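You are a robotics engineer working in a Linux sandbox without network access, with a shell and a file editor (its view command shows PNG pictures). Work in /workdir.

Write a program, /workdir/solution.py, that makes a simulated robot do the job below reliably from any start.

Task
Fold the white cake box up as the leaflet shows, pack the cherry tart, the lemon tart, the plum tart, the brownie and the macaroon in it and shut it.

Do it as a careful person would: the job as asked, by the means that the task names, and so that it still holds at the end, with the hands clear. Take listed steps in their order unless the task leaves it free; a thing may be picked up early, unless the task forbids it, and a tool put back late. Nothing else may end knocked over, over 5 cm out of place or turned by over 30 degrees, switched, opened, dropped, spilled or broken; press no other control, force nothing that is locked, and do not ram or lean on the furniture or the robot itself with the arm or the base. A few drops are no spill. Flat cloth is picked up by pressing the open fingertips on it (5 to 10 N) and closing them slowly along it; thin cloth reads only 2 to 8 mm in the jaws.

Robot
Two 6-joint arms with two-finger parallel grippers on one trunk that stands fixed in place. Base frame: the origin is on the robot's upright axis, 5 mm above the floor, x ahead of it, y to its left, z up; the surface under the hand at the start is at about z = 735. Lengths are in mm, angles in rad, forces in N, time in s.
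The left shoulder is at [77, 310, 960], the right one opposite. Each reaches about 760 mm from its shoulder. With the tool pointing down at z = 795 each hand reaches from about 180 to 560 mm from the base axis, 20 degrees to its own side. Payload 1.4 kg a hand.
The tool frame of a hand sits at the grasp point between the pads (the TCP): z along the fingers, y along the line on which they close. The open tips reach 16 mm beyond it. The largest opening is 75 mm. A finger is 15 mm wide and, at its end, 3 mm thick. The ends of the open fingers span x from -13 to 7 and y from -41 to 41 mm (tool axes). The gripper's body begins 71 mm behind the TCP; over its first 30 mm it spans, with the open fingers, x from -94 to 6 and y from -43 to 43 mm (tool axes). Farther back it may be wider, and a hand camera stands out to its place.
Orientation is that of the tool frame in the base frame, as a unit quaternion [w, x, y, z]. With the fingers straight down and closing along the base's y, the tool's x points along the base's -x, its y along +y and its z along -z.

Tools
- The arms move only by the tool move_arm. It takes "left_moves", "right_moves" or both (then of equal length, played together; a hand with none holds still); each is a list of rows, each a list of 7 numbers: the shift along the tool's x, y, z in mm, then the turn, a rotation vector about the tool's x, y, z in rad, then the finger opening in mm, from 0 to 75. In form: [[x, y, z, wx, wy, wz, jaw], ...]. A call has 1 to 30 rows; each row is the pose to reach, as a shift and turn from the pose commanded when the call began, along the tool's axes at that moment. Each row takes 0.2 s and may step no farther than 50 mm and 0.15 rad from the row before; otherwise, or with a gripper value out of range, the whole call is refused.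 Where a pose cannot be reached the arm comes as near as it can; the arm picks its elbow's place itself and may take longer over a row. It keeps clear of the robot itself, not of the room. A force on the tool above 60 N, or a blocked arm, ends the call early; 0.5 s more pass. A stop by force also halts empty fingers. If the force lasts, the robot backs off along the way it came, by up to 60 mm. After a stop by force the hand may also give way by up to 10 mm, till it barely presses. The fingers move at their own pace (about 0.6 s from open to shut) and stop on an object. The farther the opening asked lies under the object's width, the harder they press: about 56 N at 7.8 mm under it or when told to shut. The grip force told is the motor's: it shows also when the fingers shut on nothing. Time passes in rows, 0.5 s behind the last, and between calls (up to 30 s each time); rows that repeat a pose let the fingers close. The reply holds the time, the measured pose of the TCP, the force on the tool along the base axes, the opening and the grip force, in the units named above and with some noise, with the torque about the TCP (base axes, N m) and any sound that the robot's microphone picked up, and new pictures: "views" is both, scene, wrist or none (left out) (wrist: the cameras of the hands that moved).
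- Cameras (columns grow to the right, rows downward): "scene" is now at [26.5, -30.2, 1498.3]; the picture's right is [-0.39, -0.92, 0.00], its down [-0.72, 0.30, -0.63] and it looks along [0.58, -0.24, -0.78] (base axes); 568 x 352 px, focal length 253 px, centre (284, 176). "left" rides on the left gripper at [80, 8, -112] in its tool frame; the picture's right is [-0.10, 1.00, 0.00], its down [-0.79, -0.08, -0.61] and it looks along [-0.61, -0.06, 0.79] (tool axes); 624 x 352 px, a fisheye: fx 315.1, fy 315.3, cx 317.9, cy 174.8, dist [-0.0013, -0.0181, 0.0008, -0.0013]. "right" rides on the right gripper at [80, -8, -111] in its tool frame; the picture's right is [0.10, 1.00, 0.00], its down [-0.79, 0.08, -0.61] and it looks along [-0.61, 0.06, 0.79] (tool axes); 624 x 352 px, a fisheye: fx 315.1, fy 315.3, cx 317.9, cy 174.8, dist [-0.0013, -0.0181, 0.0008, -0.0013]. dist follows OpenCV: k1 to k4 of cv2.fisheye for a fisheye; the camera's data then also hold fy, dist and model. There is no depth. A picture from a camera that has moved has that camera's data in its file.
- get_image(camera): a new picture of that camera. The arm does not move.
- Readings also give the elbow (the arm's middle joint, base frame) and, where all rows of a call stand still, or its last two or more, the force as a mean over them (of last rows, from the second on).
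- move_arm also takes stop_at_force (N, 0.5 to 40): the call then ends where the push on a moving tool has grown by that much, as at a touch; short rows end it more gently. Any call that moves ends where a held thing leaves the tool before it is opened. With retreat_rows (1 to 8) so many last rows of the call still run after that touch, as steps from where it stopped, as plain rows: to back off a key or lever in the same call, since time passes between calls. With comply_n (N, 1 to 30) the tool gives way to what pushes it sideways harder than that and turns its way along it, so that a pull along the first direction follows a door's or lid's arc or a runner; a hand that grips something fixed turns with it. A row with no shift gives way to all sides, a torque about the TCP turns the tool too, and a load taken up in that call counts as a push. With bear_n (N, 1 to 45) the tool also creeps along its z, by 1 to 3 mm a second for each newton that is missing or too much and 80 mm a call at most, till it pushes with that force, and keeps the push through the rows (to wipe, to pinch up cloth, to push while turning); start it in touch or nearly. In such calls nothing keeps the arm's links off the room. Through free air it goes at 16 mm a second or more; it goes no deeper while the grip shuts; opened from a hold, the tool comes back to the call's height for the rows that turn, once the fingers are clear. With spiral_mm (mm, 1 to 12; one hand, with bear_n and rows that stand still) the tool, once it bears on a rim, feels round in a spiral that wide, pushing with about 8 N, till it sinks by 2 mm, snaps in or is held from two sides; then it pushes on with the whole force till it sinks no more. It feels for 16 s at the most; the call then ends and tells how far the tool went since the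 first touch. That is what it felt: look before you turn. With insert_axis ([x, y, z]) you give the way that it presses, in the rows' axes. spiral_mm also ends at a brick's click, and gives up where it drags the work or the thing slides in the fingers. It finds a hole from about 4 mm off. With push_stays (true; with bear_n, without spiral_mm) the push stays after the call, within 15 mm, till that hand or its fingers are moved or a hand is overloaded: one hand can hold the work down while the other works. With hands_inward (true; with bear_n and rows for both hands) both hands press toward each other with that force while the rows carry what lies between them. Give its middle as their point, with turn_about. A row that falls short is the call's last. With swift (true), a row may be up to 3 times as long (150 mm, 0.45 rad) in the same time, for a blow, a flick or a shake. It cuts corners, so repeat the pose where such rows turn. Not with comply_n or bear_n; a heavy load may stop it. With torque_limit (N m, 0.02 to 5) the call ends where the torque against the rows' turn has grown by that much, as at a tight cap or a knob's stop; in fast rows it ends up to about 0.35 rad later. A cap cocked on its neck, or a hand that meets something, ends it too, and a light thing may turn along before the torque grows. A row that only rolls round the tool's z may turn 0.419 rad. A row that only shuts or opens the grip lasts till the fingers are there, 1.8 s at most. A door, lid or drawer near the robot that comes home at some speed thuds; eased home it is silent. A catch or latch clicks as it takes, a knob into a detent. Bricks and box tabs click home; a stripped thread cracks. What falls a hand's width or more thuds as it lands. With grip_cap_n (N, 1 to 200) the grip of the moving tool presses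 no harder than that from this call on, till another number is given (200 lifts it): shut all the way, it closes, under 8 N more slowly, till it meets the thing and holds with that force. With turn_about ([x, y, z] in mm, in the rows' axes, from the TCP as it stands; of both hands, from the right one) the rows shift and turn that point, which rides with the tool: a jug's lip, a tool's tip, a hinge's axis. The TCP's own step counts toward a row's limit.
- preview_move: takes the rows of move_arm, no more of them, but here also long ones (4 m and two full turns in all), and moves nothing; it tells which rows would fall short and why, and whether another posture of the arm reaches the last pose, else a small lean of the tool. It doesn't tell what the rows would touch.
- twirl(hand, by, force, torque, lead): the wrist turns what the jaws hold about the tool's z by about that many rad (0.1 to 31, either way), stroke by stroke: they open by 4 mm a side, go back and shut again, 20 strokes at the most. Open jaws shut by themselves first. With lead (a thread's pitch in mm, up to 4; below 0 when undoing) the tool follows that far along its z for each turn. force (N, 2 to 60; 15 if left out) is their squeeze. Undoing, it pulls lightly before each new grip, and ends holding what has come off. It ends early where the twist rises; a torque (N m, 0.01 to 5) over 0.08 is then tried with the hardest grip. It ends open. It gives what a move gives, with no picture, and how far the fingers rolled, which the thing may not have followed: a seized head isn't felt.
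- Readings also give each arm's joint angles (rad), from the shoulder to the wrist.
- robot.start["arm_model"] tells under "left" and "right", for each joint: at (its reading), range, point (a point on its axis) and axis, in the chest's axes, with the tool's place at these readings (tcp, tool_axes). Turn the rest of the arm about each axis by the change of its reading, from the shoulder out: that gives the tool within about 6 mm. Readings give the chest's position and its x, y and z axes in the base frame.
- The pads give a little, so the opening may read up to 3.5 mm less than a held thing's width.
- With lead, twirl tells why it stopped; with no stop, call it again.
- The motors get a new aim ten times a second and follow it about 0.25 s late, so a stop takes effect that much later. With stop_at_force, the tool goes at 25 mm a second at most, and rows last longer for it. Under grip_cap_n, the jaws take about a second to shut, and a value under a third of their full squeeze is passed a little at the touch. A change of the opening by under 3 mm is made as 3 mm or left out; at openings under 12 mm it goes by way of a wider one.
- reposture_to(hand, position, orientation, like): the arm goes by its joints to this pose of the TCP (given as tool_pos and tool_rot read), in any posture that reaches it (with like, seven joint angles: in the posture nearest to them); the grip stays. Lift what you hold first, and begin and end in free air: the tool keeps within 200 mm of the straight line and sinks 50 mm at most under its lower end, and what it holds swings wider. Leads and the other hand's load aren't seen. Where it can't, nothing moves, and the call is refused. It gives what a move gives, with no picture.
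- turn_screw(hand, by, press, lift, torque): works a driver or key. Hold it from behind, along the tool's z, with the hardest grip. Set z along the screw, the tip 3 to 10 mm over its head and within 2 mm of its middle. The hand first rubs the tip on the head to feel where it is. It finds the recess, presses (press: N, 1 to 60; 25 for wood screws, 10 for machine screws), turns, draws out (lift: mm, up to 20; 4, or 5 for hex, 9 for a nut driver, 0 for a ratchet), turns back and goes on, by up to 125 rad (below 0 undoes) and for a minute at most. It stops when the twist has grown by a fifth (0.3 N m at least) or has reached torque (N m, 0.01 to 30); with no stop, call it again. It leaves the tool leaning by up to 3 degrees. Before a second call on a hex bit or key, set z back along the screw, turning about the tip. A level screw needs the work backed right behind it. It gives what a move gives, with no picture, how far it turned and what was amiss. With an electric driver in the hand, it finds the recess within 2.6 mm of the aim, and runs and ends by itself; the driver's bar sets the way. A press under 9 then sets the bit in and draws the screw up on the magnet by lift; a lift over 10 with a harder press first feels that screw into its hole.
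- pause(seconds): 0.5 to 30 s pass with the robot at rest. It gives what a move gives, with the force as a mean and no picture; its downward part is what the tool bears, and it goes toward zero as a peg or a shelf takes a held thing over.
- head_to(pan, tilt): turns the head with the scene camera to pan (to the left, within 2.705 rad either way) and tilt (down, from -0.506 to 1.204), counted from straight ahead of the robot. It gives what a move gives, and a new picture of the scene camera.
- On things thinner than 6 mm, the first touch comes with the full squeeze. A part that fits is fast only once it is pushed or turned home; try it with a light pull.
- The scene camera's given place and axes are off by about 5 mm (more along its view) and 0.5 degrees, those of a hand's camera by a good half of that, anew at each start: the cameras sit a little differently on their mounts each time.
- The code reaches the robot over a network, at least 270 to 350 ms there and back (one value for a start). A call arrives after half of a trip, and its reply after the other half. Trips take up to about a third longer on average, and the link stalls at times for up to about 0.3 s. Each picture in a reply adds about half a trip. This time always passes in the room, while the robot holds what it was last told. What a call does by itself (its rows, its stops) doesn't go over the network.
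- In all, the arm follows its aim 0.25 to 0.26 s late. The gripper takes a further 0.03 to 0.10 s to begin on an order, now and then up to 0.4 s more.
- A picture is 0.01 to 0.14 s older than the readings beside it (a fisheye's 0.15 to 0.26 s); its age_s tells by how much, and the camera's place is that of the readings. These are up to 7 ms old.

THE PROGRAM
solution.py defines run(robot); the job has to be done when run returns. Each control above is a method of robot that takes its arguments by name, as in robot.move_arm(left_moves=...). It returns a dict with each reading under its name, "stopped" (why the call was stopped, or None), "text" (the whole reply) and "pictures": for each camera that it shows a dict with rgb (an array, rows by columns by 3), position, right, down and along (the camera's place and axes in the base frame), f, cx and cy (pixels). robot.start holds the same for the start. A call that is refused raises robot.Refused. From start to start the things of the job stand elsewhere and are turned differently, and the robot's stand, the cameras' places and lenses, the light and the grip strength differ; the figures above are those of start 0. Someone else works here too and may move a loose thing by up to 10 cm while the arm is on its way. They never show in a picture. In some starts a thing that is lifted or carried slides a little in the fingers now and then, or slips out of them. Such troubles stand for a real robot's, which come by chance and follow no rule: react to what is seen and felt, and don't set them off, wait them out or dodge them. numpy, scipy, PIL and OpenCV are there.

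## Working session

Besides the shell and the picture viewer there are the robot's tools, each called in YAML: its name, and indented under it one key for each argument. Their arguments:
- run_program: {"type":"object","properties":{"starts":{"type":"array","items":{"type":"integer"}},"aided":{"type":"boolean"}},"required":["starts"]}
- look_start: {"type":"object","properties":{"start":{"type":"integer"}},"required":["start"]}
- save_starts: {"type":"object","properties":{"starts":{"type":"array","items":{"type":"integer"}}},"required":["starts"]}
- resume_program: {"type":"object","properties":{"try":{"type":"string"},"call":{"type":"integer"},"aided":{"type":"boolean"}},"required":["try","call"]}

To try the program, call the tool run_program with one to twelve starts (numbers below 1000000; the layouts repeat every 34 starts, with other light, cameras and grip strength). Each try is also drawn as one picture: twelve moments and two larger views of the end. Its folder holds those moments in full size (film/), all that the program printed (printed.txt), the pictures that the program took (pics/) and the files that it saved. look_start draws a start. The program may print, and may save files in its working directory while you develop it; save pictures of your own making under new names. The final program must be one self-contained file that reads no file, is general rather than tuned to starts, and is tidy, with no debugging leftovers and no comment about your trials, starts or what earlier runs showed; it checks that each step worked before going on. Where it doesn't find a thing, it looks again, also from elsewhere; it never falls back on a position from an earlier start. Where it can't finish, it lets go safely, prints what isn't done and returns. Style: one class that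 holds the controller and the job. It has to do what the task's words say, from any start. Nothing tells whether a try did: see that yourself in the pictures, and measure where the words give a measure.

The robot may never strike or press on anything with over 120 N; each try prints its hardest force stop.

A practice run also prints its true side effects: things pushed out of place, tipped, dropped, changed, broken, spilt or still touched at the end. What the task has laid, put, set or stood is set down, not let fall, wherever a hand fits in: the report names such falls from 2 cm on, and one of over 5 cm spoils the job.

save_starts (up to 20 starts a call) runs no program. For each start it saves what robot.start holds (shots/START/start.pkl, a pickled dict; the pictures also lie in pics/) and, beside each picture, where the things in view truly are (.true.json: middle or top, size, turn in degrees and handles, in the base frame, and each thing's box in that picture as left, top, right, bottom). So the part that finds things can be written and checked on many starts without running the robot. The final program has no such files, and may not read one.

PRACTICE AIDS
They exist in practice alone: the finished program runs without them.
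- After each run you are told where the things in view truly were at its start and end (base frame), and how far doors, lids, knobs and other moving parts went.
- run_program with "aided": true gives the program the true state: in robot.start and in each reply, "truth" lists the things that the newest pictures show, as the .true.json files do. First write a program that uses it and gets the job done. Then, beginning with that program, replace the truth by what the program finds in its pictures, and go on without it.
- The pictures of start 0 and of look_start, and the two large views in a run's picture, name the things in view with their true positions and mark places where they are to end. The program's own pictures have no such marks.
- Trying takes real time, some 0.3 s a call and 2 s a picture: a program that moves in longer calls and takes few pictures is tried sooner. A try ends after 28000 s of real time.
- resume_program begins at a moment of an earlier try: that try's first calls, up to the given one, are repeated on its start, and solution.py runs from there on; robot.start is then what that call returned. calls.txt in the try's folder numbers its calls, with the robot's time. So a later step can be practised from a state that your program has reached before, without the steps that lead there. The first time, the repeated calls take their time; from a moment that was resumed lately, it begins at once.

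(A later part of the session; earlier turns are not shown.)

run_program:
  starts: [147,148,149,150,151,152,153,154,155,156,157,158]
  aided: true

```text
start 147: the program ran to its end; ended at 1336 s after 342 calls; force stops 0; side effects: none; picture: runs/175_start147/film.png
truly, at the start (base frame, mm): white cake box middle [514.0, -235.0, 741.0], turned 164.0 degrees; cherry tart middle [423.0, 113.0, 763.0], turned -157.0 degrees; white cake box inside top [514.0, -236.0, 743.0], turned 164.0 degrees; lemon tart middle [497.0, 143.0, 763.0], turned -120.0 degrees; plum tart middle [571.0, 173.0, 763.0], turned -83.0 degrees; brownie middle [484.0, 58.0, 764.0], turned -149.0 degrees; macaroon middle [567.0, 91.0, 764.0], turned -157.0 degrees; white cake box right side middle [402.0, -203.0, 741.0], turned to 0.0 degrees (shut 90.0, open 0.0); white cake box right front ear middle [432.0, -98.0, 741.0], turned to -0.0 degrees (shut 90.0, open 0.0); white cake box right back ear middle [373.0, -305.0, 741.0], turned to 0.0 degrees (shut 90.0, open 0.0); white cake box front wall middle [544.0, -131.0, 741.0], turned to -0.0 degrees (shut 90.0, open 0.0); white cake box wall top middle [550.0, -108.0, 741.0], turned to 0.0 degrees (shut 90.0, open 0.0); white cake box inner wall middle [556.0, -86.0, 741.0], turned to 0.0 degrees (shut 90.0, open 0.0); white cake box back wall middle [485.0, -338.0, 741.0], turned to 0.0 degrees (shut 90.0, open 0.0); white cake box right lid wing middle [353.0, -409.0, 741.0], turned to 0.0 degrees (shut 90.0, open 0.0); cooling board middle [511.0, 109.0, 746.0], turned -67.0 degrees
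truly, at the end (base frame, mm): white cake box middle [441.0, -116.0, 741.0], turned -173.0 degrees; white cake box inside top [441.0, -117.0, 743.0], turned -173.0 degrees; white cake box right back ear middle [379.0, -207.0, 762.0], turned to 89.4 degrees (shut 90.0, open 0.0); white cake box back wall middle [452.0, -202.0, 762.0], turned to 88.0 degrees (shut 90.0, open 0.0); white cake box right lid wing middle [350.0, -131.0, 763.0], turned to 88.4 degrees (shut 90.0, open 0.0); white cake box right side middle [345.0, -127.0, 762.0], turned to 89.5 degrees (shut 90.0, open 0.0); white cake box lid middle [442.0, -122.0, 779.0], turned to 94.3 degrees (shut 90.0, open 0.0)
truly, parts that move: white cake box right side turns from 90 (shut) to 0 (open) degrees: 0 at the start, 0 to 142 on the way, 89.5 at the end; white cake box right front ear turns from 90 (shut) to 0 (open) degrees: -0 at the start, -16.4 to 130.8 on the way, 89.5 at the end; white cake box right back ear turns from 90 (shut) to 0 (open) degrees: 0 at the start, -16.4 to 172 on the way, 89.4 at the end; white cake box front wall turns from 90 (shut) to 0 (open) degrees: -0 at the start, -0.1 to 91.1 on the way, 89.3 at the end; white cake box wall top turns from 90 (shut) to 0 (open) degrees: 0 at the start, -0.1 to 118.4 on the way, 90 at the end; white cake box inner wall turns from 90 (shut) to 0 (open) degrees: 0 at the start, -1.2 to 109.2 on the way, 89.1 at the end; white cake box back wall turns from 90 (shut) to 0 (open) degrees: 0 at the start, -0.2 to 90.8 on the way, 88 at the end; white cake box right lid wing turns from 90 (shut) to 0 (open) degrees: 0 at the start, 0 to 164 on the way, 88.4 at the end
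The box is folded, packed and shut.

start 148: the program ran to its end; ended at 1161 s after 281 calls; force stops 0; side effects: none; picture: runs/175_start148/film.png
truly, at the start (base frame, mm): white cake box middle [457.0, -122.0, 743.0], turned 158.0 degrees; cherry tart middle [433.0, 292.0, 765.0], turned 67.0 degrees; white cake box inside top [456.0, -124.0, 745.0], turned 158.0 degrees; lemon tart middle [400.0, 219.0, 765.0], turned 104.0 degrees; plum tart middle [368.0, 146.0, 765.0], turned 141.0 degrees; brownie middle [350.0, 290.0, 766.0], turned 75.0 degrees; macaroon middle [314.0, 208.0, 766.0], turned 67.0 degrees; cooling board middle [366.0, 234.0, 748.0], turned 157.0 degrees; white cake box right side middle [348.0, -79.0, 743.0], turned to 0.0 degrees (shut 90.0, open 0.0); white cake box right front ear middle [388.0, 22.0, 743.0], turned to 0.0 degrees (shut 90.0, open 0.0); white cake box right back ear middle [309.0, -178.0, 743.0], turned to 0.0 degrees (shut 90.0, open 0.0); white cake box front wall middle [496.0, -23.0, 743.0], turned to -0.0 degrees (shut 90.0, open 0.0); white cake box wall top middle [505.0, 0.0, 743.0], turned to -0.0 degrees (shut 90.0, open 0.0); white cake box inner wall middle [514.0, 21.0, 743.0], turned to 0.0 degrees (shut 90.0, open 0.0); white cake box back wall middle [417.0, -222.0, 743.0], turned to -0.0 degrees (shut 90.0, open 0.0); white cake box right lid wing middle [278.0, -279.0, 743.0], turned to 0.0 degrees (shut 90.0, open 0.0)
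truly, at the end (base frame, mm): white cake box middle [416.0, -81.0, 743.0], turned -175.0 degrees; white cake box inside top [417.0, -83.0, 745.0], turned -175.0 degrees; cooling board middle [366.0, 234.0, 748.0], turned 157.0 degrees; white cake box right back ear middle [351.0, -171.0, 764.0], turned to 89.3 degrees (shut 90.0, open 0.0); white cake box back wall middle [424.0, -168.0, 764.0], turned to 87.4 degrees (shut 90.0, open 0.0)
truly, parts that move: white cake box right side turns from 90 (shut) to 0 (open) degrees: 0 at the start, 0 to 141.1 on the way, 89.6 at the end; white cake box right front ear turns from 90 (shut) to 0 (open) degrees: 0 at the start, -14.1 to 145.2 on the way, 89.5 at the end; white cake box right back ear turns from 90 (shut) to 0 (open) degrees: 0 at the start, -14.1 to 172 on the way, 89.3 at the end; white cake box front wall turns from 90 (shut) to 0 (open) degrees: -0 at the start, -0.1 to 91.7 on the way, 89.3 at the end; white cake box wall top turns from 90 (shut) to 0 (open) degrees: -0 at the start, -0.1 to 122.4 on the way, 91 at the end; white cake box inner wall turns from 90 (shut) to 0 (open) degrees: 0 at the start, -1.1 to 108.3 on the way, 88.3 at the end; white cake box back wall turns from 90 (shut) to 0 (open) degrees: -0 at the start, -0.1 to 90.8 on the way, 87.4 at the end; white cake box right lid wing turns from 90 (shut) to 0 (open) degrees: 0 at the start, 0 to 165 on the way, 88.4 at the end
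The box is folded, packed and shut.

start 149: the program ran to its end; ended at 1253 s after 316 calls; force stops 0; side effects: none; picture: runs/175_start149/film.png
truly, at the start (base frame, mm): white cake box middle [376.0, -135.0, 747.0], turned -179.0 degrees; cherry tart middle [300.0, 186.0, 768.0], turned -110.0 degrees; white cake box inside top [376.0, -137.0, 748.0], turned -179.0 degrees; lemon tart middle [328.0, 261.0, 768.0], turned -73.0 degrees; plum tart middle [356.0, 336.0, 768.0], turned -36.0 degrees; brownie middle [383.0, 194.0, 769.0], turned -102.0 degrees; macaroon middle [414.0, 279.0, 770.0], turned -110.0 degrees; cooling board middle [363.0, 249.0, 751.0], turned -20.0 degrees; white cake box right front ear middle [258.0, -28.0, 747.0], turned to 0.0 degrees (shut 90.0, open 0.0); white cake box right side middle [259.0, -137.0, 747.0], turned to 0.0 degrees (shut 90.0, open 0.0); white cake box front wall middle [375.0, -28.0, 747.0], turned to -0.0 degrees (shut 90.0, open 0.0); white cake box wall top middle [374.0, -4.0, 747.0], turned to -0.0 degrees (shut 90.0, open 0.0); white cake box inner wall middle [374.0, 19.0, 747.0], turned to 0.0 degrees (shut 90.0, open 0.0); white cake box right back ear middle [260.0, -243.0, 747.0], turned to 0.0 degrees (shut 90.0, open 0.0); white cake box back wall middle [377.0, -243.0, 747.0], turned to -0.0 degrees (shut 90.0, open 0.0); white cake box left front ear middle [492.0, -25.0, 747.0], turned to 0.0 degrees (shut 90.0, open 0.0)
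truly, at the end (base frame, mm): white cake box middle [420.0, -75.0, 747.0], turned -175.0 degrees; white cake box inside top [420.0, -77.0, 748.0], turned -175.0 degrees; cooling board middle [363.0, 249.0, 751.0], turned -20.0 degrees; white cake box right back ear middle [354.0, -164.0, 767.0], turned to 89.3 degrees (shut 90.0, open 0.0); white cake box back wall middle [428.0, -162.0, 767.0], turned to 87.7 degrees (shut 90.0, open 0.0)
truly, parts that move: white cake box right front ear turns from 90 (shut) to 0 (open) degrees: 0 at the start, -10.1 to 147.5 on the way, 89.5 at the end; white cake box right side turns from 90 (shut) to 0 (open) degrees: 0 at the start, 0 to 139.1 on the way, 89.5 at the end; white cake box front wall turns from 90 (shut) to 0 (open) degrees: -0 at the start, -0.1 to 91.5 on the way, 89.3 at the end; white cake box wall top turns from 90 (shut) to 0 (open) degrees: -0 at the start, -0 to 120.6 on the way, 90.6 at the end; white cake box inner wall turns from 90 (shut) to 0 (open) degrees: 0 at the start, -1.2 to 109.4 on the way, 88.6 at the end; white cake box right back ear turns from 90 (shut) to 0 (open) degrees: 0 at the start, -10.1 to 172 on the way, 89.3 at the end; white cake box back wall turns from 90 (shut) to 0 (open) degrees: -0 at the start, -0.1 to 90.8 on the way, 87.7 at the end; white cake box left front ear turns from 90 (shut) to 0 (open) degrees: 0 at the start, -12.2 to 143.4 on the way, 89.5 at the end
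The box is folded, packed and shut.

start 150: the program ran to its end; ended at 1360 s after 323 calls; force stops 1, the hardest at 60 N; side effects: none; picture: runs/175_start150/film.png
truly, at the start (base frame, mm): white cake box middle [394.0, -280.0, 737.0], turned 165.0 degrees; cherry tart middle [428.0, 33.0, 758.0], turned -72.0 degrees; white cake box inside top [394.0, -282.0, 739.0], turned 165.0 degrees; lemon tart middle [405.0, 109.0, 758.0], turned -35.0 degrees; plum tart middle [381.0, 186.0, 758.0], turned 2.0 degrees; brownie middle [489.0, 89.0, 759.0], turned -64.0 degrees; macaroon middle [462.0, 175.0, 760.0], turned -72.0 degrees; white cake box right front ear middle [309.0, -145.0, 737.0], turned to -0.0 degrees (shut 90.0, open 0.0); white cake box right side middle [281.0, -250.0, 737.0], turned to -0.0 degrees (shut 90.0, open 0.0); white cake box front wall middle [422.0, -177.0, 737.0], turned to -0.1 degrees (shut 90.0, open 0.0); white cake box wall top middle [428.0, -154.0, 737.0], turned to 0.0 degrees (shut 90.0, open 0.0); white cake box inner wall middle [434.0, -131.0, 737.0], turned to 0.0 degrees (shut 90.0, open 0.0); white cake box right back ear middle [254.0, -353.0, 737.0], turned to 0.0 degrees (shut 90.0, open 0.0); white cake box back wall middle [366.0, -384.0, 737.0], turned to -0.0 degrees (shut 90.0, open 0.0); white cake box left front ear middle [535.0, -206.0, 737.0], turned to -0.0 degrees (shut 90.0, open 0.0); white cake box left side middle [507.0, -311.0, 737.0], turned to -0.0 degrees (shut 90.0, open 0.0)
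truly, at the end (base frame, mm): white cake box middle [422.0, -104.0, 737.0], turned 179.0 degrees; white cake box inside top [421.0, -106.0, 738.0], turned 179.0 degrees; white cake box right back ear middle [347.0, -186.0, 757.0], turned to 89.3 degrees (shut 90.0, open 0.0); white cake box back wall middle [420.0, -192.0, 758.0], turned to 87.1 degrees (shut 90.0, open 0.0); box leaflet middle [647.0, -320.0, 868.0], turned -97.0 degrees; white cake box right lid wing middle [330.0, -107.0, 759.0], turned to 90.4 degrees (shut 90.0, open 0.0); white cake box right side middle [325.0, -102.0, 758.0], turned to 89.7 degrees (shut 90.0, open 0.0); white cake box lid middle [421.0, -111.0, 775.0], turned to 95.2 degrees (shut 90.0, open 0.0)
truly, parts that move: white cake box right front ear turns from 90 (shut) to 0 (open) degrees: -0 at the start, -18.7 to 145.8 on the way, 89.5 at the end; white cake box right side turns from 90 (shut) to 0 (open) degrees: -0 at the start, -0 to 144.3 on the way, 89.7 at the end; white cake box front wall turns from 90 (shut) to 0 (open) degrees: -0.1 at the start, -0.1 to 91 on the way, 89.3 at the end; white cake box wall top turns from 90 (shut) to 0 (open) degrees: 0 at the start, -0.1 to 115.6 on the way, 91.2 at the end; white cake box inner wall turns from 90 (shut) to 0 (open) degrees: 0 at the start, -1.1 to 109.8 on the way, 87.9 at the end; white cake box right back ear turns from 90 (shut) to 0 (open) degrees: 0 at the start, -18.7 to 172 on the way, 89.3 at the end; white cake box back wall turns from 90 (shut) to 0 (open) degrees: -0 at the start, -0.3 to 90.8 on the way, 87.1 at the end; white cake box left front ear turns from 90 (shut) to 0 (open) degrees: -0 at the start, -22.3 to 150.9 on the way, 89.5 at the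 end
The box is folded, packed and shut.

start 151: the program ran to its end; ended at 1221 s after 314 calls; force stops 0; side effects: lemon tart broken; picture: runs/175_start151/film.png
truly, at the start (base frame, mm): white cake box middle [378.0, -174.0, 751.0], turned 145.0 degrees; cherry tart middle [509.0, 173.0, 772.0], turned 37.0 degrees; white cake box inside top [377.0, -175.0, 752.0], turned 145.0 degrees; lemon tart middle [444.0, 126.0, 772.0], turned 74.0 degrees; plum tart middle [380.0, 78.0, 772.0], turned 111.0 degrees; brownie middle [436.0, 212.0, 773.0], turned 45.0 degrees; macaroon middle [363.0, 158.0, 774.0], turned 37.0 degrees; white cake box right side middle [282.0, -107.0, 751.0], turned to 0.0 degrees (shut 90.0, open 0.0); white cake box right front ear middle [345.0, -18.0, 751.0], turned to 0.0 degrees (shut 90.0, open 0.0); white cake box front wall middle [439.0, -86.0, 751.0], turned to -0.0 degrees (shut 90.0, open 0.0); white cake box right back ear middle [221.0, -194.0, 751.0], turned to 0.0 degrees (shut 90.0, open 0.0); white cake box wall top middle [453.0, -67.0, 751.0], turned to -0.0 degrees (shut 90.0, open 0.0); white cake box inner wall middle [467.0, -47.0, 751.0], turned to 0.0 degrees (shut 90.0, open 0.0); white cake box back wall middle [316.0, -262.0, 751.0], turned to -0.0 degrees (shut 90.0, open 0.0); white cake box left side middle [474.0, -241.0, 751.0], turned to 0.0 degrees (shut 90.0, open 0.0); white cake box left front ear middle [536.0, -152.0, 751.0], turned to 0.0 degrees (shut 90.0, open 0.0)
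truly, at the end (base frame, mm): white cake box middle [392.0, -169.0, 751.0], turned -171.0 degrees; white cake box inside top [392.0, -171.0, 752.0], turned -171.0 degrees; white cake box right back ear middle [332.0, -263.0, 771.0], turned to 89.3 degrees (shut 90.0, open 0.0); white cake box back wall middle [405.0, -256.0, 771.0], turned to 87.1 degrees (shut 90.0, open 0.0); white cake box right lid wing middle [302.0, -188.0, 773.0], turned to 90.8 degrees (shut 90.0, open 0.0); white cake box right side middle [297.0, -184.0, 771.0], turned to 89.5 degrees (shut 90.0, open 0.0); white cake box lid middle [393.0, -176.0, 788.0], turned to 95.2 degrees (shut 90.0, open 0.0); cooling board middle [422.0, 155.0, 755.0], turned 127.0 degrees
truly, parts that move: white cake box right side turns from 90 (shut) to 0 (open) degrees: 0 at the start, 0 to 144.9 on the way, 89.5 at the end; white cake box right front ear turns from 90 (shut) to 0 (open) degrees: 0 at the start, -25 to 147.5 on the way, 89.5 at the end; white cake box front wall turns from 90 (shut) to 0 (open) degrees: -0 at the start, -0.1 to 90.7 on the way, 89.3 at the end; white cake box right back ear turns from 90 (shut) to 0 (open) degrees: 0 at the start, -25 to 172 on the way, 89.3 at the end; white cake box wall top turns from 90 (shut) to 0 (open) degrees: -0 at the start, -0 to 125 on the way, 93.3 at the end; white cake box inner wall turns from 90 (shut) to 0 (open) degrees: 0 at the start, -0.9 to 110 on the way, 85.8 at the end; white cake box back wall turns from 90 (shut) to 0 (open) degrees: -0 at the start, -0.3 to 90.8 on the way, 87.1 at the end; white cake box left side turns from 90 (shut) to 0 (open) degrees: 0 at the start, 0 to 147.6 on the way, 89.6 at the end
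The box is folded, packed and shut.

start 152: the program ran to its end; ended at 1645 s after 396 calls; force stops 0; side effects: none; picture: runs/175_start152/film.png
truly, at the start (base frame, mm): white cake box middle [495.0, -22.0, 750.0], turned -178.0 degrees; cherry tart middle [531.0, 290.0, 771.0], turned -25.0 degrees; white cake box inside top [495.0, -24.0, 751.0], turned -178.0 degrees; lemon tart middle [459.0, 325.0, 771.0], turned 12.0 degrees; plum tart middle [388.0, 360.0, 771.0], turned 49.0 degrees; brownie middle [532.0, 373.0, 772.0], turned -17.0 degrees; macaroon middle [451.0, 412.0, 773.0], turned -25.0 degrees; white cake box right side middle [378.0, -26.0, 750.0], turned to 0.0 degrees (shut 90.0, open 0.0); white cake box right front ear middle [374.0, 83.0, 750.0], turned to 0.0 degrees (shut 90.0, open 0.0); white cake box right back ear middle [382.0, -133.0, 750.0], turned to 0.0 degrees (shut 90.0, open 0.0); cooling board middle [475.0, 359.0, 754.0], turned 65.0 degrees; white cake box front wall middle [491.0, 85.0, 750.0], turned to -0.0 degrees (shut 90.0, open 0.0); white cake box right lid wing middle [395.0, -238.0, 750.0], turned to 0.0 degrees (shut 90.0, open 0.0); white cake box back wall middle [499.0, -129.0, 750.0], turned to -0.0 degrees (shut 90.0, open 0.0); white cake box wall top middle [490.0, 109.0, 750.0], turned to -0.0 degrees (shut 90.0, open 0.0); white cake box inner wall middle [489.0, 132.0, 750.0], turned to 0.0 degrees (shut 90.0, open 0.0)
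truly, at the end (base frame, mm): white cake box middle [443.0, -65.0, 750.0], turned -172.0 degrees; white cake box inside top [444.0, -66.0, 751.0], turned -172.0 degrees; cooling board middle [475.0, 358.0, 754.0], turned 65.0 degrees; white cake box right back ear middle [336.0, -167.0, 770.0], turned to -81.4 degrees (shut 90.0, open 0.0); white cake box back wall middle [455.0, -151.0, 771.0], turned to 88.0 degrees (shut 90.0, open 0.0)
truly, parts that move: white cake box right side turns from 90 (shut) to 0 (open) degrees: 0 at the start, 0 to 151.4 on the way, 89.4 at the end; white cake box right front ear turns from 90 (shut) to 0 (open) degrees: 0 at the start, -47.4 to 146.5 on the way, 89.5 at the end; white cake box right back ear turns from 90 (shut) to 0 (open) degrees: 0 at the start, -140 to 0.1 on the way, -81.4 at the end; white cake box front wall turns from 90 (shut) to 0 (open) degrees: -0 at the start, -0.1 to 91.1 on the way, 89.3 at the end; white cake box right lid wing turns from 90 (shut) to 0 (open) degrees: 0 at the start, 0 to 163.6 on the way, 89.5 at the end; white cake box back wall turns from 90 (shut) to 0 (open) degrees: -0 at the start, -1.3 to 91.5 on the way, 88 at the end; white cake box wall top turns from 90 (shut) to 0 (open) degrees: -0 at the start, -0 to 122.6 on the way, 90.8 at the end; white cake box inner wall turns from 90 (shut) to 0 (open) degrees: 0 at the start, -1.1 to 111.1 on the way, 88.3 at the end
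The box is folded, packed and shut.

start 153: the program ran to its end; ended at 1204 s after 302 calls; force stops 0; side effects: none; picture: runs/175_start153/film.png
truly, at the start (base frame, mm): white cake box middle [407.0, -139.0, 737.0], turned -177.0 degrees; cherry tart middle [449.0, 129.0, 758.0], turned -96.0 degrees; white cake box inside top [407.0, -141.0, 738.0], turned -177.0 degrees; lemon tart middle [458.0, 208.0, 758.0], turned -59.0 degrees; plum tart middle [467.0, 288.0, 758.0], turned -22.0 degrees; brownie middle [527.0, 156.0, 759.0], turned -88.0 degrees; macaroon middle [537.0, 245.0, 760.0], turned -96.0 degrees; white cake box right side middle [290.0, -146.0, 737.0], turned to 0.0 degrees (shut 90.0, open 0.0); white cake box right front ear middle [284.0, -37.0, 737.0], turned to 0.0 degrees (shut 90.0, open 0.0); white cake box front wall middle [401.0, -32.0, 737.0], turned to -0.0 degrees (shut 90.0, open 0.0); white cake box wall top middle [400.0, -9.0, 737.0], turned to -0.0 degrees (shut 90.0, open 0.0); white cake box right back ear middle [296.0, -252.0, 737.0], turned to 0.0 degrees (shut 90.0, open 0.0); white cake box inner wall middle [398.0, 15.0, 737.0], turned to 0.0 degrees (shut 90.0, open 0.0); white cake box back wall middle [413.0, -247.0, 737.0], turned to -0.0 degrees (shut 90.0, open 0.0); white cake box left side middle [524.0, -133.0, 737.0], turned to 0.0 degrees (shut 90.0, open 0.0); white cake box left front ear middle [518.0, -24.0, 737.0], turned to 0.0 degrees (shut 90.0, open 0.0)
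truly, at the end (base frame, mm): white cake box inside top [427.0, -75.0, 738.0], turned -175.0 degrees; white cake box back wall middle [435.0, -160.0, 757.0], turned to 88.4 degrees (shut 90.0, open 0.0)
truly, parts that move: white cake box right side turns from 90 (shut) to 0 (open) degrees: 0 at the start, 0 to 138.2 on the way, 90.7 at the end; white cake box right front ear turns from 90 (shut) to 0 (open) degrees: 0 at the start, -8.2 to 147.5 on the way, 89.5 at the end; white cake box front wall turns from 90 (shut) to 0 (open) degrees: -0 at the start, -0.1 to 91.1 on the way, 89.3 at the end; white cake box wall top turns from 90 (shut) to 0 (open) degrees: -0 at the start, -0 to 125.1 on the way, 90.7 at the end; white cake box right back ear turns from 90 (shut) to 0 (open) degrees: 0 at the start, -8.2 to 167.8 on the way, 89.4 at the end; white cake box inner wall turns from 90 (shut) to 0 (open) degrees: 0 at the start, -1.2 to 109.9 on the way, 88.4 at the end; white cake box back wall turns from 90 (shut) to 0 (open) degrees: -0 at the start, -0.1 to 90.7 on the way, 88.4 at the end; white cake box left side turns from 90 (shut) to 0 (open) degrees: 0 at the start, 0 to 145.7 on the way, 89.4 at the end
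The box is folded, packed and shut.

start 154: the program ran to its end; ended at 1090 s after 268 calls; force stops 0; side effects: none; picture: runs/175_start154/film.png
truly, at the start (base frame, mm): white cake box middle [329.0, -169.0, 743.0], turned -171.0 degrees; cherry tart middle [475.0, 95.0, 765.0], turned -101.0 degrees; white cake box inside top [330.0, -171.0, 745.0], turned -171.0 degrees; lemon tart middle [491.0, 173.0, 765.0], turned -64.0 degrees; plum tart middle [508.0, 251.0, 765.0], turned -27.0 degrees; brownie middle [556.0, 115.0, 766.0], turned -93.0 degrees; macaroon middle [574.0, 203.0, 766.0], turned -101.0 degrees; white cake box front wall middle [312.0, -63.0, 743.0], turned to -0.0 degrees (shut 90.0, open 0.0); white cake box wall top middle [308.0, -40.0, 743.0], turned to -0.0 degrees (shut 90.0, open 0.0); white cake box inner wall middle [304.0, -17.0, 743.0], turned to 0.0 degrees (shut 90.0, open 0.0); white cake box left front ear middle [427.0, -43.0, 743.0], turned to 0.0 degrees (shut 90.0, open 0.0); white cake box right front ear middle [196.0, -81.0, 743.0], turned to -0.0 degrees (shut 90.0, open 0.0); white cake box left side middle [445.0, -150.0, 743.0], turned to 0.0 degrees (shut 90.0, open 0.0); white cake box right side middle [214.0, -188.0, 743.0], turned to 0.0 degrees (shut 90.0, open 0.0); white cake box back wall middle [347.0, -275.0, 743.0], turned to -0.0 degrees (shut 90.0, open 0.0); white cake box left back ear middle [462.0, -255.0, 743.0], turned to 0.0 degrees (shut 90.0, open 0.0)
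truly, at the end (base frame, mm): white cake box middle [377.0, -174.0, 743.0], turned -175.0 degrees; cherry tart middle [475.0, 95.0, 765.0], turned -101.0 degrees; white cake box inside top [377.0, -176.0, 745.0], turned -175.0 degrees; lemon tart middle [491.0, 173.0, 765.0], turned -64.0 degrees; plum tart middle [508.0, 251.0, 765.0], turned -27.0 degrees; brownie middle [556.0, 115.0, 766.0], turned -93.0 degrees; macaroon middle [574.0, 203.0, 766.0], turned -101.0 degrees; white cake box right lid wing middle [289.0, -395.0, 743.0], turned to 0.1 degrees (shut 90.0, open 0.0); white cake box lid flap middle [405.0, -480.0, 743.0], turned to 0.0 degrees (shut 90.0, open 0.0); white cake box lid middle [396.0, -382.0, 743.0], turned to 0.0 degrees (shut 90.0, open 0.0); white cake box right back ear middle [311.0, -264.0, 765.0], turned to 88.6 degrees (shut 90.0, open 0.0); white cake box back wall middle [387.0, -281.0, 743.0], turned to -0.0 degrees (shut 90.0, open 0.0); white cake box left lid wing middle [504.0, -375.0, 743.0], turned to 0.1 degrees (shut 90.0, open 0.0); white cake box right side middle [280.0, -183.0, 764.0], turned to 86.5 degrees (shut 90.0, open 0.0); white cake box left back ear middle [459.0, -251.0, 765.0], turned to 88.2 degrees (shut 90.0, open 0.0)
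truly, parts that move: white cake box front wall turns from 90 (shut) to 0 (open) degrees: -0 at the start, -0.1 to 91.3 on the way, 54.9 at the end; white cake box wall top turns from 90 (shut) to 0 (open) degrees: -0 at the start, -0 to 125.8 on the way, 54.4 at the end; white cake box inner wall turns from 90 (shut) to 0 (open) degrees: 0 at the start, -1.1 to 116.5 on the way, 63.8 at the end; white cake box left front ear turns from 90 (shut) to 0 (open) degrees: 0 at the start, -16.7 to 150.2 on the way, 83.4 at the end; white cake box right front ear turns from 90 (shut) to 0 (open) degrees: -0 at the start, -12.1 to 145.6 on the way, 84.8 at the end; white cake box left side turns from 90 (shut) to 0 (open) degrees: 0 at the start, 0 to 143.5 on the way, 86.5 at the end; white cake box right side turns from 90 (shut) to 0 (open) degrees: 0 at the start, 0 to 140.1 on the way, 86.5 at the end; white cake box back wall turns from 90 (shut) to 0 (open) degrees: -0 at the start, -1.3 to 0.3 on the way, -0 at the end
Not done: roll the inner wall over and lock its tabs, fold the right wing in, fold the left wing in, fold the flap in, fold the back wall up, bring the box to where it can be shut, pack the cherry tart, pack the lemon tart, pack the plum tart, pack the brownie, pack the macaroon, shut the lid.

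start 155: the program ran to its end; ended at 1388 s after 374 calls; force stops 0; side effects: none; picture: runs/175_start155/film.png
truly, at the start (base frame, mm): white cake box middle [480.0, -255.0, 745.0], turned 159.0 degrees; cherry tart middle [415.0, 105.0, 767.0], turned -130.0 degrees; white cake box inside top [479.0, -257.0, 747.0], turned 159.0 degrees; lemon tart middle [467.0, 166.0, 767.0], turned -93.0 degrees; plum tart middle [520.0, 226.0, 767.0], turned -56.0 degrees; brownie middle [495.0, 84.0, 768.0], turned -122.0 degrees; macaroon middle [554.0, 152.0, 768.0], turned -130.0 degrees; white cake box right front ear middle [410.0, -111.0, 745.0], turned to 0.0 degrees (shut 90.0, open 0.0); white cake box right side middle [371.0, -213.0, 745.0], turned to 0.0 degrees (shut 90.0, open 0.0); white cake box right back ear middle [332.0, -312.0, 745.0], turned to 0.0 degrees (shut 90.0, open 0.0); white cake box front wall middle [519.0, -155.0, 745.0], turned to -0.0 degrees (shut 90.0, open 0.0); white cake box wall top middle [528.0, -133.0, 745.0], turned to -0.0 degrees (shut 90.0, open 0.0); white cake box inner wall middle [536.0, -111.0, 745.0], turned to 0.0 degrees (shut 90.0, open 0.0); white cake box back wall middle [441.0, -355.0, 745.0], turned to -0.0 degrees (shut 90.0, open 0.0); cooling board middle [496.0, 142.0, 750.0], turned -40.0 degrees; white cake box right lid wing middle [303.0, -414.0, 745.0], turned to 0.0 degrees (shut 90.0, open 0.0)
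truly, at the end (base frame, mm): white cake box middle [419.0, -93.0, 745.0], turned 178.0 degrees; white cake box inside top [419.0, -95.0, 747.0], turned 178.0 degrees; white cake box back wall middle [416.0, -181.0, 766.0], turned to 87.0 degrees (shut 90.0, open 0.0); white cake box right lid wing middle [327.0, -95.0, 767.0], turned to 88.7 degrees (shut 90.0, open 0.0); white cake box right side middle [323.0, -89.0, 766.0], turned to 90.0 degrees (shut 90.0, open 0.0)
truly, parts that move: white cake box right front ear turns from 90 (shut) to 0 (open) degrees: 0 at the start, -10.2 to 146.9 on the way, 89.5 at the end; white cake box right side turns from 90 (shut) to 0 (open) degrees: 0 at the start, 0 to 139.1 on the way, 90 at the end; white cake box right back ear turns from 90 (shut) to 0 (open) degrees: 0 at the start, -10.1 to 172 on the way, 89.3 at the end; white cake box front wall turns from 90 (shut) to 0 (open) degrees: -0 at the start, -0.1 to 91.1 on the way, 89.3 at the end; white cake box wall top turns from 90 (shut) to 0 (open) degrees: -0 at the start, -0.1 to 122.8 on the way, 90.7 at the end; white cake box inner wall turns from 90 (shut) to 0 (open) degrees: 0 at the start, -1.2 to 110 on the way, 88.4 at the end; white cake box back wall turns from 90 (shut) to 0 (open) degrees: -0 at the start, -0.2 to 90.7 on the way, 87 at the end; white cake box right lid wing turns from 90 (shut) to 0 (open) degrees: 0 at the start, 0 to 164.8 on the way, 88.7 at the end
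The box is folded, packed and shut.

start 156: the program ran to its end; ended at 1150 s after 285 calls; force stops 0; side effects: none; picture: runs/175_start156/film.png
truly, at the start (base frame, mm): white cake box middle [417.0, -49.0, 747.0], turned -174.0 degrees; cherry tart middle [408.0, 350.0, 768.0], turned 107.0 degrees; white cake box inside top [418.0, -50.0, 749.0], turned -174.0 degrees; lemon tart middle [430.0, 273.0, 768.0], turned 144.0 degrees; plum tart middle [453.0, 196.0, 768.0], turned -179.0 degrees; brownie middle [346.0, 294.0, 770.0], turned 115.0 degrees; macaroon middle [372.0, 208.0, 770.0], turned 107.0 degrees; white cake box right side middle [301.0, -61.0, 747.0], turned to 0.0 degrees (shut 90.0, open 0.0); white cake box right front ear middle [290.0, 47.0, 747.0], turned to 0.0 degrees (shut 90.0, open 0.0); cooling board middle [395.0, 262.0, 752.0], turned -163.0 degrees; white cake box right back ear middle [312.0, -167.0, 747.0], turned to 0.0 degrees (shut 90.0, open 0.0); white cake box front wall middle [406.0, 58.0, 747.0], turned to -0.0 degrees (shut 90.0, open 0.0); white cake box wall top middle [404.0, 82.0, 747.0], turned to -0.0 degrees (shut 90.0, open 0.0); white cake box back wall middle [429.0, -155.0, 747.0], turned to -0.0 degrees (shut 90.0, open 0.0); white cake box inner wall middle [401.0, 105.0, 747.0], turned to 0.0 degrees (shut 90.0, open 0.0); white cake box right lid wing middle [332.0, -271.0, 747.0], turned to 0.0 degrees (shut 90.0, open 0.0)
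truly, at the end (base frame, mm): white cake box middle [419.0, -69.0, 747.0], turned -174.0 degrees; white cake box inside top [420.0, -71.0, 749.0], turned -174.0 degrees; cooling board middle [395.0, 262.0, 752.0], turned -163.0 degrees; white cake box right back ear middle [355.0, -160.0, 768.0], turned to 89.3 degrees (shut 90.0, open 0.0); white cake box back wall middle [429.0, -157.0, 768.0], turned to 87.1 degrees (shut 90.0, open 0.0)
truly, parts that move: white cake box right side turns from 90 (shut) to 0 (open) degrees: 0 at the start, 0 to 146.4 on the way, 89.6 at the end; white cake box right front ear turns from 90 (shut) to 0 (open) degrees: 0 at the start, -24.2 to 152.1 on the way, 89.5 at the end; white cake box right back ear turns from 90 (shut) to 0 (open) degrees: 0 at the start, -24.1 to 172 on the way, 89.3 at the end; white cake box front wall turns from 90 (shut) to 0 (open) degrees: -0 at the start, -0.1 to 90.6 on the way, 89.3 at the end; white cake box wall top turns from 90 (shut) to 0 (open) degrees: -0 at the start, -0 to 122.7 on the way, 91.1 at the end; white cake box back wall turns from 90 (shut) to 0 (open) degrees: -0 at the start, -0.1 to 90.8 on the way, 87.1 at the end; white cake box inner wall turns from 90 (shut) to 0 (open) degrees: 0 at the start, -1.1 to 109.4 on the way, 88 at the end; white cake box right lid wing turns from 90 (shut) to 0 (open) degrees: 0 at the start, 0 to 162 on the way, 88.9 at the end
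The box is folded, packed and shut.

start 157: the program ran to its end; ended at 1307 s after 316 calls; force stops 0; side effects: none; picture: runs/175_start157/film.png
truly, at the start (base frame, mm): white cake box middle [526.0, -194.0, 732.0], turned 161.0 degrees; cherry tart middle [592.0, 184.0, 754.0], turned 26.0 degrees; white cake box inside top [525.0, -195.0, 734.0], turned 161.0 degrees; lemon tart middle [519.0, 151.0, 754.0], turned 63.0 degrees; plum tart middle [447.0, 117.0, 754.0], turned 100.0 degrees; brownie middle [528.0, 237.0, 755.0], turned 34.0 degrees; macaroon middle [446.0, 199.0, 755.0], turned 26.0 degrees; white cake box right side middle [415.0, -155.0, 732.0], turned to 0.0 degrees (shut 90.0, open 0.0); white cake box right front ear middle [451.0, -52.0, 732.0], turned to 0.0 degrees (shut 90.0, open 0.0); white cake box right back ear middle [380.0, -256.0, 732.0], turned to 0.0 degrees (shut 90.0, open 0.0); white cake box right lid wing middle [354.0, -358.0, 732.0], turned to 0.0 degrees (shut 90.0, open 0.0); white cake box front wall middle [561.0, -92.0, 732.0], turned to -0.0 degrees (shut 90.0, open 0.0); white cake box wall top middle [569.0, -70.0, 732.0], turned to -0.0 degrees (shut 90.0, open 0.0); white cake box back wall middle [490.0, -295.0, 732.0], turned to -0.0 degrees (shut 90.0, open 0.0); white cake box inner wall middle [576.0, -48.0, 732.0], turned to 0.0 degrees (shut 90.0, open 0.0)
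truly, at the end (base frame, mm): white cake box middle [427.0, -110.0, 732.0], turned -177.0 degrees; white cake box inside top [427.0, -111.0, 734.0], turned -177.0 degrees; white cake box back wall middle [432.0, -197.0, 753.0], turned to 87.1 degrees (shut 90.0, open 0.0)
truly, parts that move: white cake box right side turns from 90 (shut) to 0 (open) degrees: 0 at the start, 0 to 144 on the way, 89.9 at the end; white cake box right front ear turns from 90 (shut) to 0 (open) degrees: 0 at the start, -22.2 to 150.3 on the way, 89.5 at the end; white cake box right back ear turns from 90 (shut) to 0 (open) degrees: 0 at the start, -22.2 to 172 on the way, 89.3 at the end; white cake box right lid wing turns from 90 (shut) to 0 (open) degrees: 0 at the start, 0 to 163.2 on the way, 89.1 at the end; white cake box front wall turns from 90 (shut) to 0 (open) degrees: -0 at the start, -0.1 to 90.9 on the way, 89.3 at the end; white cake box wall top turns from 90 (shut) to 0 (open) degrees: -0 at the start, -0.1 to 125.3 on the way, 91.1 at the end; white cake box back wall turns from 90 (shut) to 0 (open) degrees: -0 at the start, -0.1 to 90.7 on the way, 87.1 at the end; white cake box inner wall turns from 90 (shut) to 0 (open) degrees: 0 at the start, -1.2 to 106.3 on the way, 88.1 at the end
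The box is folded, packed and shut.

start 158: the program ran to its end; ended at 1210 s after 287 calls; force stops 0; side effects: none; picture: runs/175_start158/film.png
truly, at the start (base frame, mm): white cake box middle [452.0, 43.0, 740.0], turned 165.0 degrees; cherry tart middle [435.0, 278.0, 761.0], turned -17.0 degrees; white cake box inside top [452.0, 41.0, 741.0], turned 165.0 degrees; lemon tart middle [358.0, 302.0, 761.0], turned 20.0 degrees; plum tart middle [282.0, 326.0, 761.0], turned 57.0 degrees; brownie middle [423.0, 360.0, 762.0], turned -9.0 degrees; macaroon middle [337.0, 387.0, 763.0], turned -17.0 degrees; white cake box right back ear middle [312.0, -30.0, 740.0], turned to 0.0 degrees (shut 90.0, open 0.0); white cake box right side middle [339.0, 73.0, 740.0], turned to 0.0 degrees (shut 90.0, open 0.0); cooling board middle [369.0, 337.0, 744.0], turned 73.0 degrees; white cake box right lid wing middle [294.0, -135.0, 740.0], turned to 0.0 degrees (shut 90.0, open 0.0); white cake box back wall middle [425.0, -61.0, 740.0], turned to -0.0 degrees (shut 90.0, open 0.0); white cake box right front ear middle [367.0, 178.0, 740.0], turned to 0.0 degrees (shut 90.0, open 0.0); white cake box lid middle [399.0, -159.0, 740.0], turned to 0.0 degrees (shut 90.0, open 0.0); white cake box front wall middle [479.0, 147.0, 740.0], turned to -0.0 degrees (shut 90.0, open 0.0); white cake box wall top middle [485.0, 170.0, 740.0], turned to -0.0 degrees (shut 90.0, open 0.0)
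truly, at the end (base frame, mm): white cake box middle [418.0, -83.0, 740.0], turned -176.0 degrees; cherry tart middle [474.0, -123.0, 752.0], turned -57.0 degrees; white cake box inside top [419.0, -85.0, 741.0], turned -176.0 degrees; lemon tart middle [465.0, -47.0, 752.0], turned -40.0 degrees; plum tart middle [283.0, 319.0, 761.0], turned 56.0 degrees; brownie middle [423.0, 360.0, 762.0], turned -9.0 degrees; macaroon middle [337.0, 387.0, 763.0], turned -17.0 degrees; white cake box lid flap middle [436.0, -345.0, 859.0], turned to 58.9 degrees (shut 90.0, open 0.0); white cake box right lid wing middle [339.0, -275.0, 817.0], turned to 89.3 degrees (shut 90.0, open 0.0); cooling board middle [369.0, 338.0, 744.0], turned 73.0 degrees; white cake box lid middle [431.0, -275.0, 802.0], turned to -0.9 degrees (shut 90.0, open 0.0); white cake box left lid wing middle [521.0, -263.0, 817.0], turned to 94.2 degrees (shut 90.0, open 0.0); white cake box right back ear middle [351.0, -171.0, 760.0], turned to 89.7 degrees (shut 90.0, open 0.0); white cake box back wall middle [425.0, -187.0, 750.0], turned to 31.1 degrees (shut 90.0, open 0.0)
truly, parts that move: white cake box right back ear turns from 90 (shut) to 0 (open) degrees: 0 at the start, -23.3 to 172 on the way, 89.7 at the end; white cake box right side turns from 90 (shut) to 0 (open) degrees: 0 at the start, 0 to 146.3 on the way, 89.8 at the end; white cake box right lid wing turns from 90 (shut) to 0 (open) degrees: 0 at the start, 0 to 162.7 on the way, 89.3 at the end; white cake box back wall turns from 90 (shut) to 0 (open) degrees: -0 at the start, -0.1 to 71.7 on the way, 31.1 at the end; white cake box right front ear turns from 90 (shut) to 0 (open) degrees: 0 at the start, -23 to 149.6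 on the way, 89.5 at the end; white cake box lid turns from 90 (shut) to 0 (open) degrees: 0 at the start, -0.9 to 0.2 on the way, -0.9 at the end; white cake box front wall turns from 90 (shut) to 0 (open) degrees: -0 at the start, -0.1 to 90.8 on the way, 89.3 at the end; white cake box wall top turns from 90 (shut) to 0 (open) degrees: -0 at the start, -0 to 128.6 on the way, 92 at the end
Not done: pack the plum tart, pack the brownie, pack the macaroon, shut the lid.
```

```bash
cd /workdir/dev; W=130 N=8 ./sm.sh 175
```

```text
== 175_start147: slides 5
153 !! heard: click, click squeeze_home
252 FAIL the lemon tart slipped out of the jaws ['pack:2075']
342 END t 1335 cpu 185
The box is folded, packed and shut.
== 175_start148: slides 3
129 !! heard: click, click squeeze_home
281 END t 1160 cpu 135
The box is folded, packed and shut.
== 175_start149: slides 3
144 !! heard: click, click squeeze_home
316 END t 1253 cpu 125
The box is folded, packed and shut.
== 175_start150: slides 6
142 !! stopped in row 13 (left hand): the force on the tool passed its limit at 60 roll_down
149 !! heard: click, click squeeze_home
152 !! left hand out of reach, approached as far as the arm can: row 28 (row 28: joint 4 at its end (1 is at the shoulder); short 
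152 FAIL a move ended early (out of reach) ['double_wall:1565', 'park:634', 'travel:624', 'move:488']
323 END t 1360 cpu 217
The box is folded, packed and shut.
== 175_start151: slides 1
133 !! heard: click, click squeeze_home
235 FAIL the lemon tart slipped out of the jaws ['pack:2075']
314 END t 1220 cpu 114
The box is folded, packed and shut.
== 175_start152: slides 7
 99 FAIL an ear springs back too far ['fold_ear:1415']
117 FAIL an ear springs back too far ['fold_ear:1415']
133 FAIL an ear springs back too far ['fold_ear:1415']
215 !! heard: click, click squeeze_home
288 !! right hand out of reach, approached as far as the arm can: row 3 (row 3: the arm would meet the other arm; short by 4.0 mm 
288 FAIL a move ended early (out of reach) ['raise_back:1610', 'move:488']
396 END t 1645 cpu 182
The box is folded, packed and shut.
== 175_start153: slides 3
143 !! heard: click, click squeeze_home
302 END t 1203 cpu 114
The box is folded, packed and shut.
== 175_start154: slides 4
166 !! left hand out of reach, approached as far as the arm can: row 8 (row 8: the arm would meet the other arm; short by 12.0 mm 
166 FAIL a move ended early (out of reach) ['double_wall:1564', 'squeeze_home:1525', 'move:488']
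168 !! left hand out of reach, approached as far as the arm can: row 5 (row 5: joint 4 at its end (1 is at the shoulder); short by
209 FAIL the tabs did not click home ['double_wall:1570']
240 FAIL the tabs did not click home ['double_wall:1570']
268 FAIL the tabs did not click home ['double_wall:1570']
268 END t 1089 cpu 178
Not done: roll the inner wall over and lock its tabs, fold the right wing in, fold the left wing in,
== 175_start155: slides 5
175 !! heard: click, click squeeze_home
374 END t 1387 cpu 139
The box is folded, packed and shut.
== 175_start156: slides 3
130 !! heard: click, click squeeze_home
285 END t 1149 cpu 101
The box is folded, packed and shut.
== 175_start157: slides 5
149 !! heard: click, click squeeze_home
316 END t 1307 cpu 153
The box is folded, packed and shut.
== 175_start158: slides 5
139 !! heard: click, click squeeze_home
253 FAIL the plum tart slipped out of the jaws ['pack:2075']
266 FAIL the plum tart is not where it was ['pack:2071', 'take:2055', 'find_near:2388', 'find_near:1926']
275 FAIL the plum tart is not where it was ['pack:2071', 'take:2055', 'find_near:2388', 'find_near:1926']
284 FAIL the plum tart is not where it was ['pack:2071', 'take:2055', 'find_near:2388', 'find_near:1926']
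287 END t 1210 cpu 154
Not done: pack the plum tart, pack the brownie, pack the macaroon, shut the lid.
```

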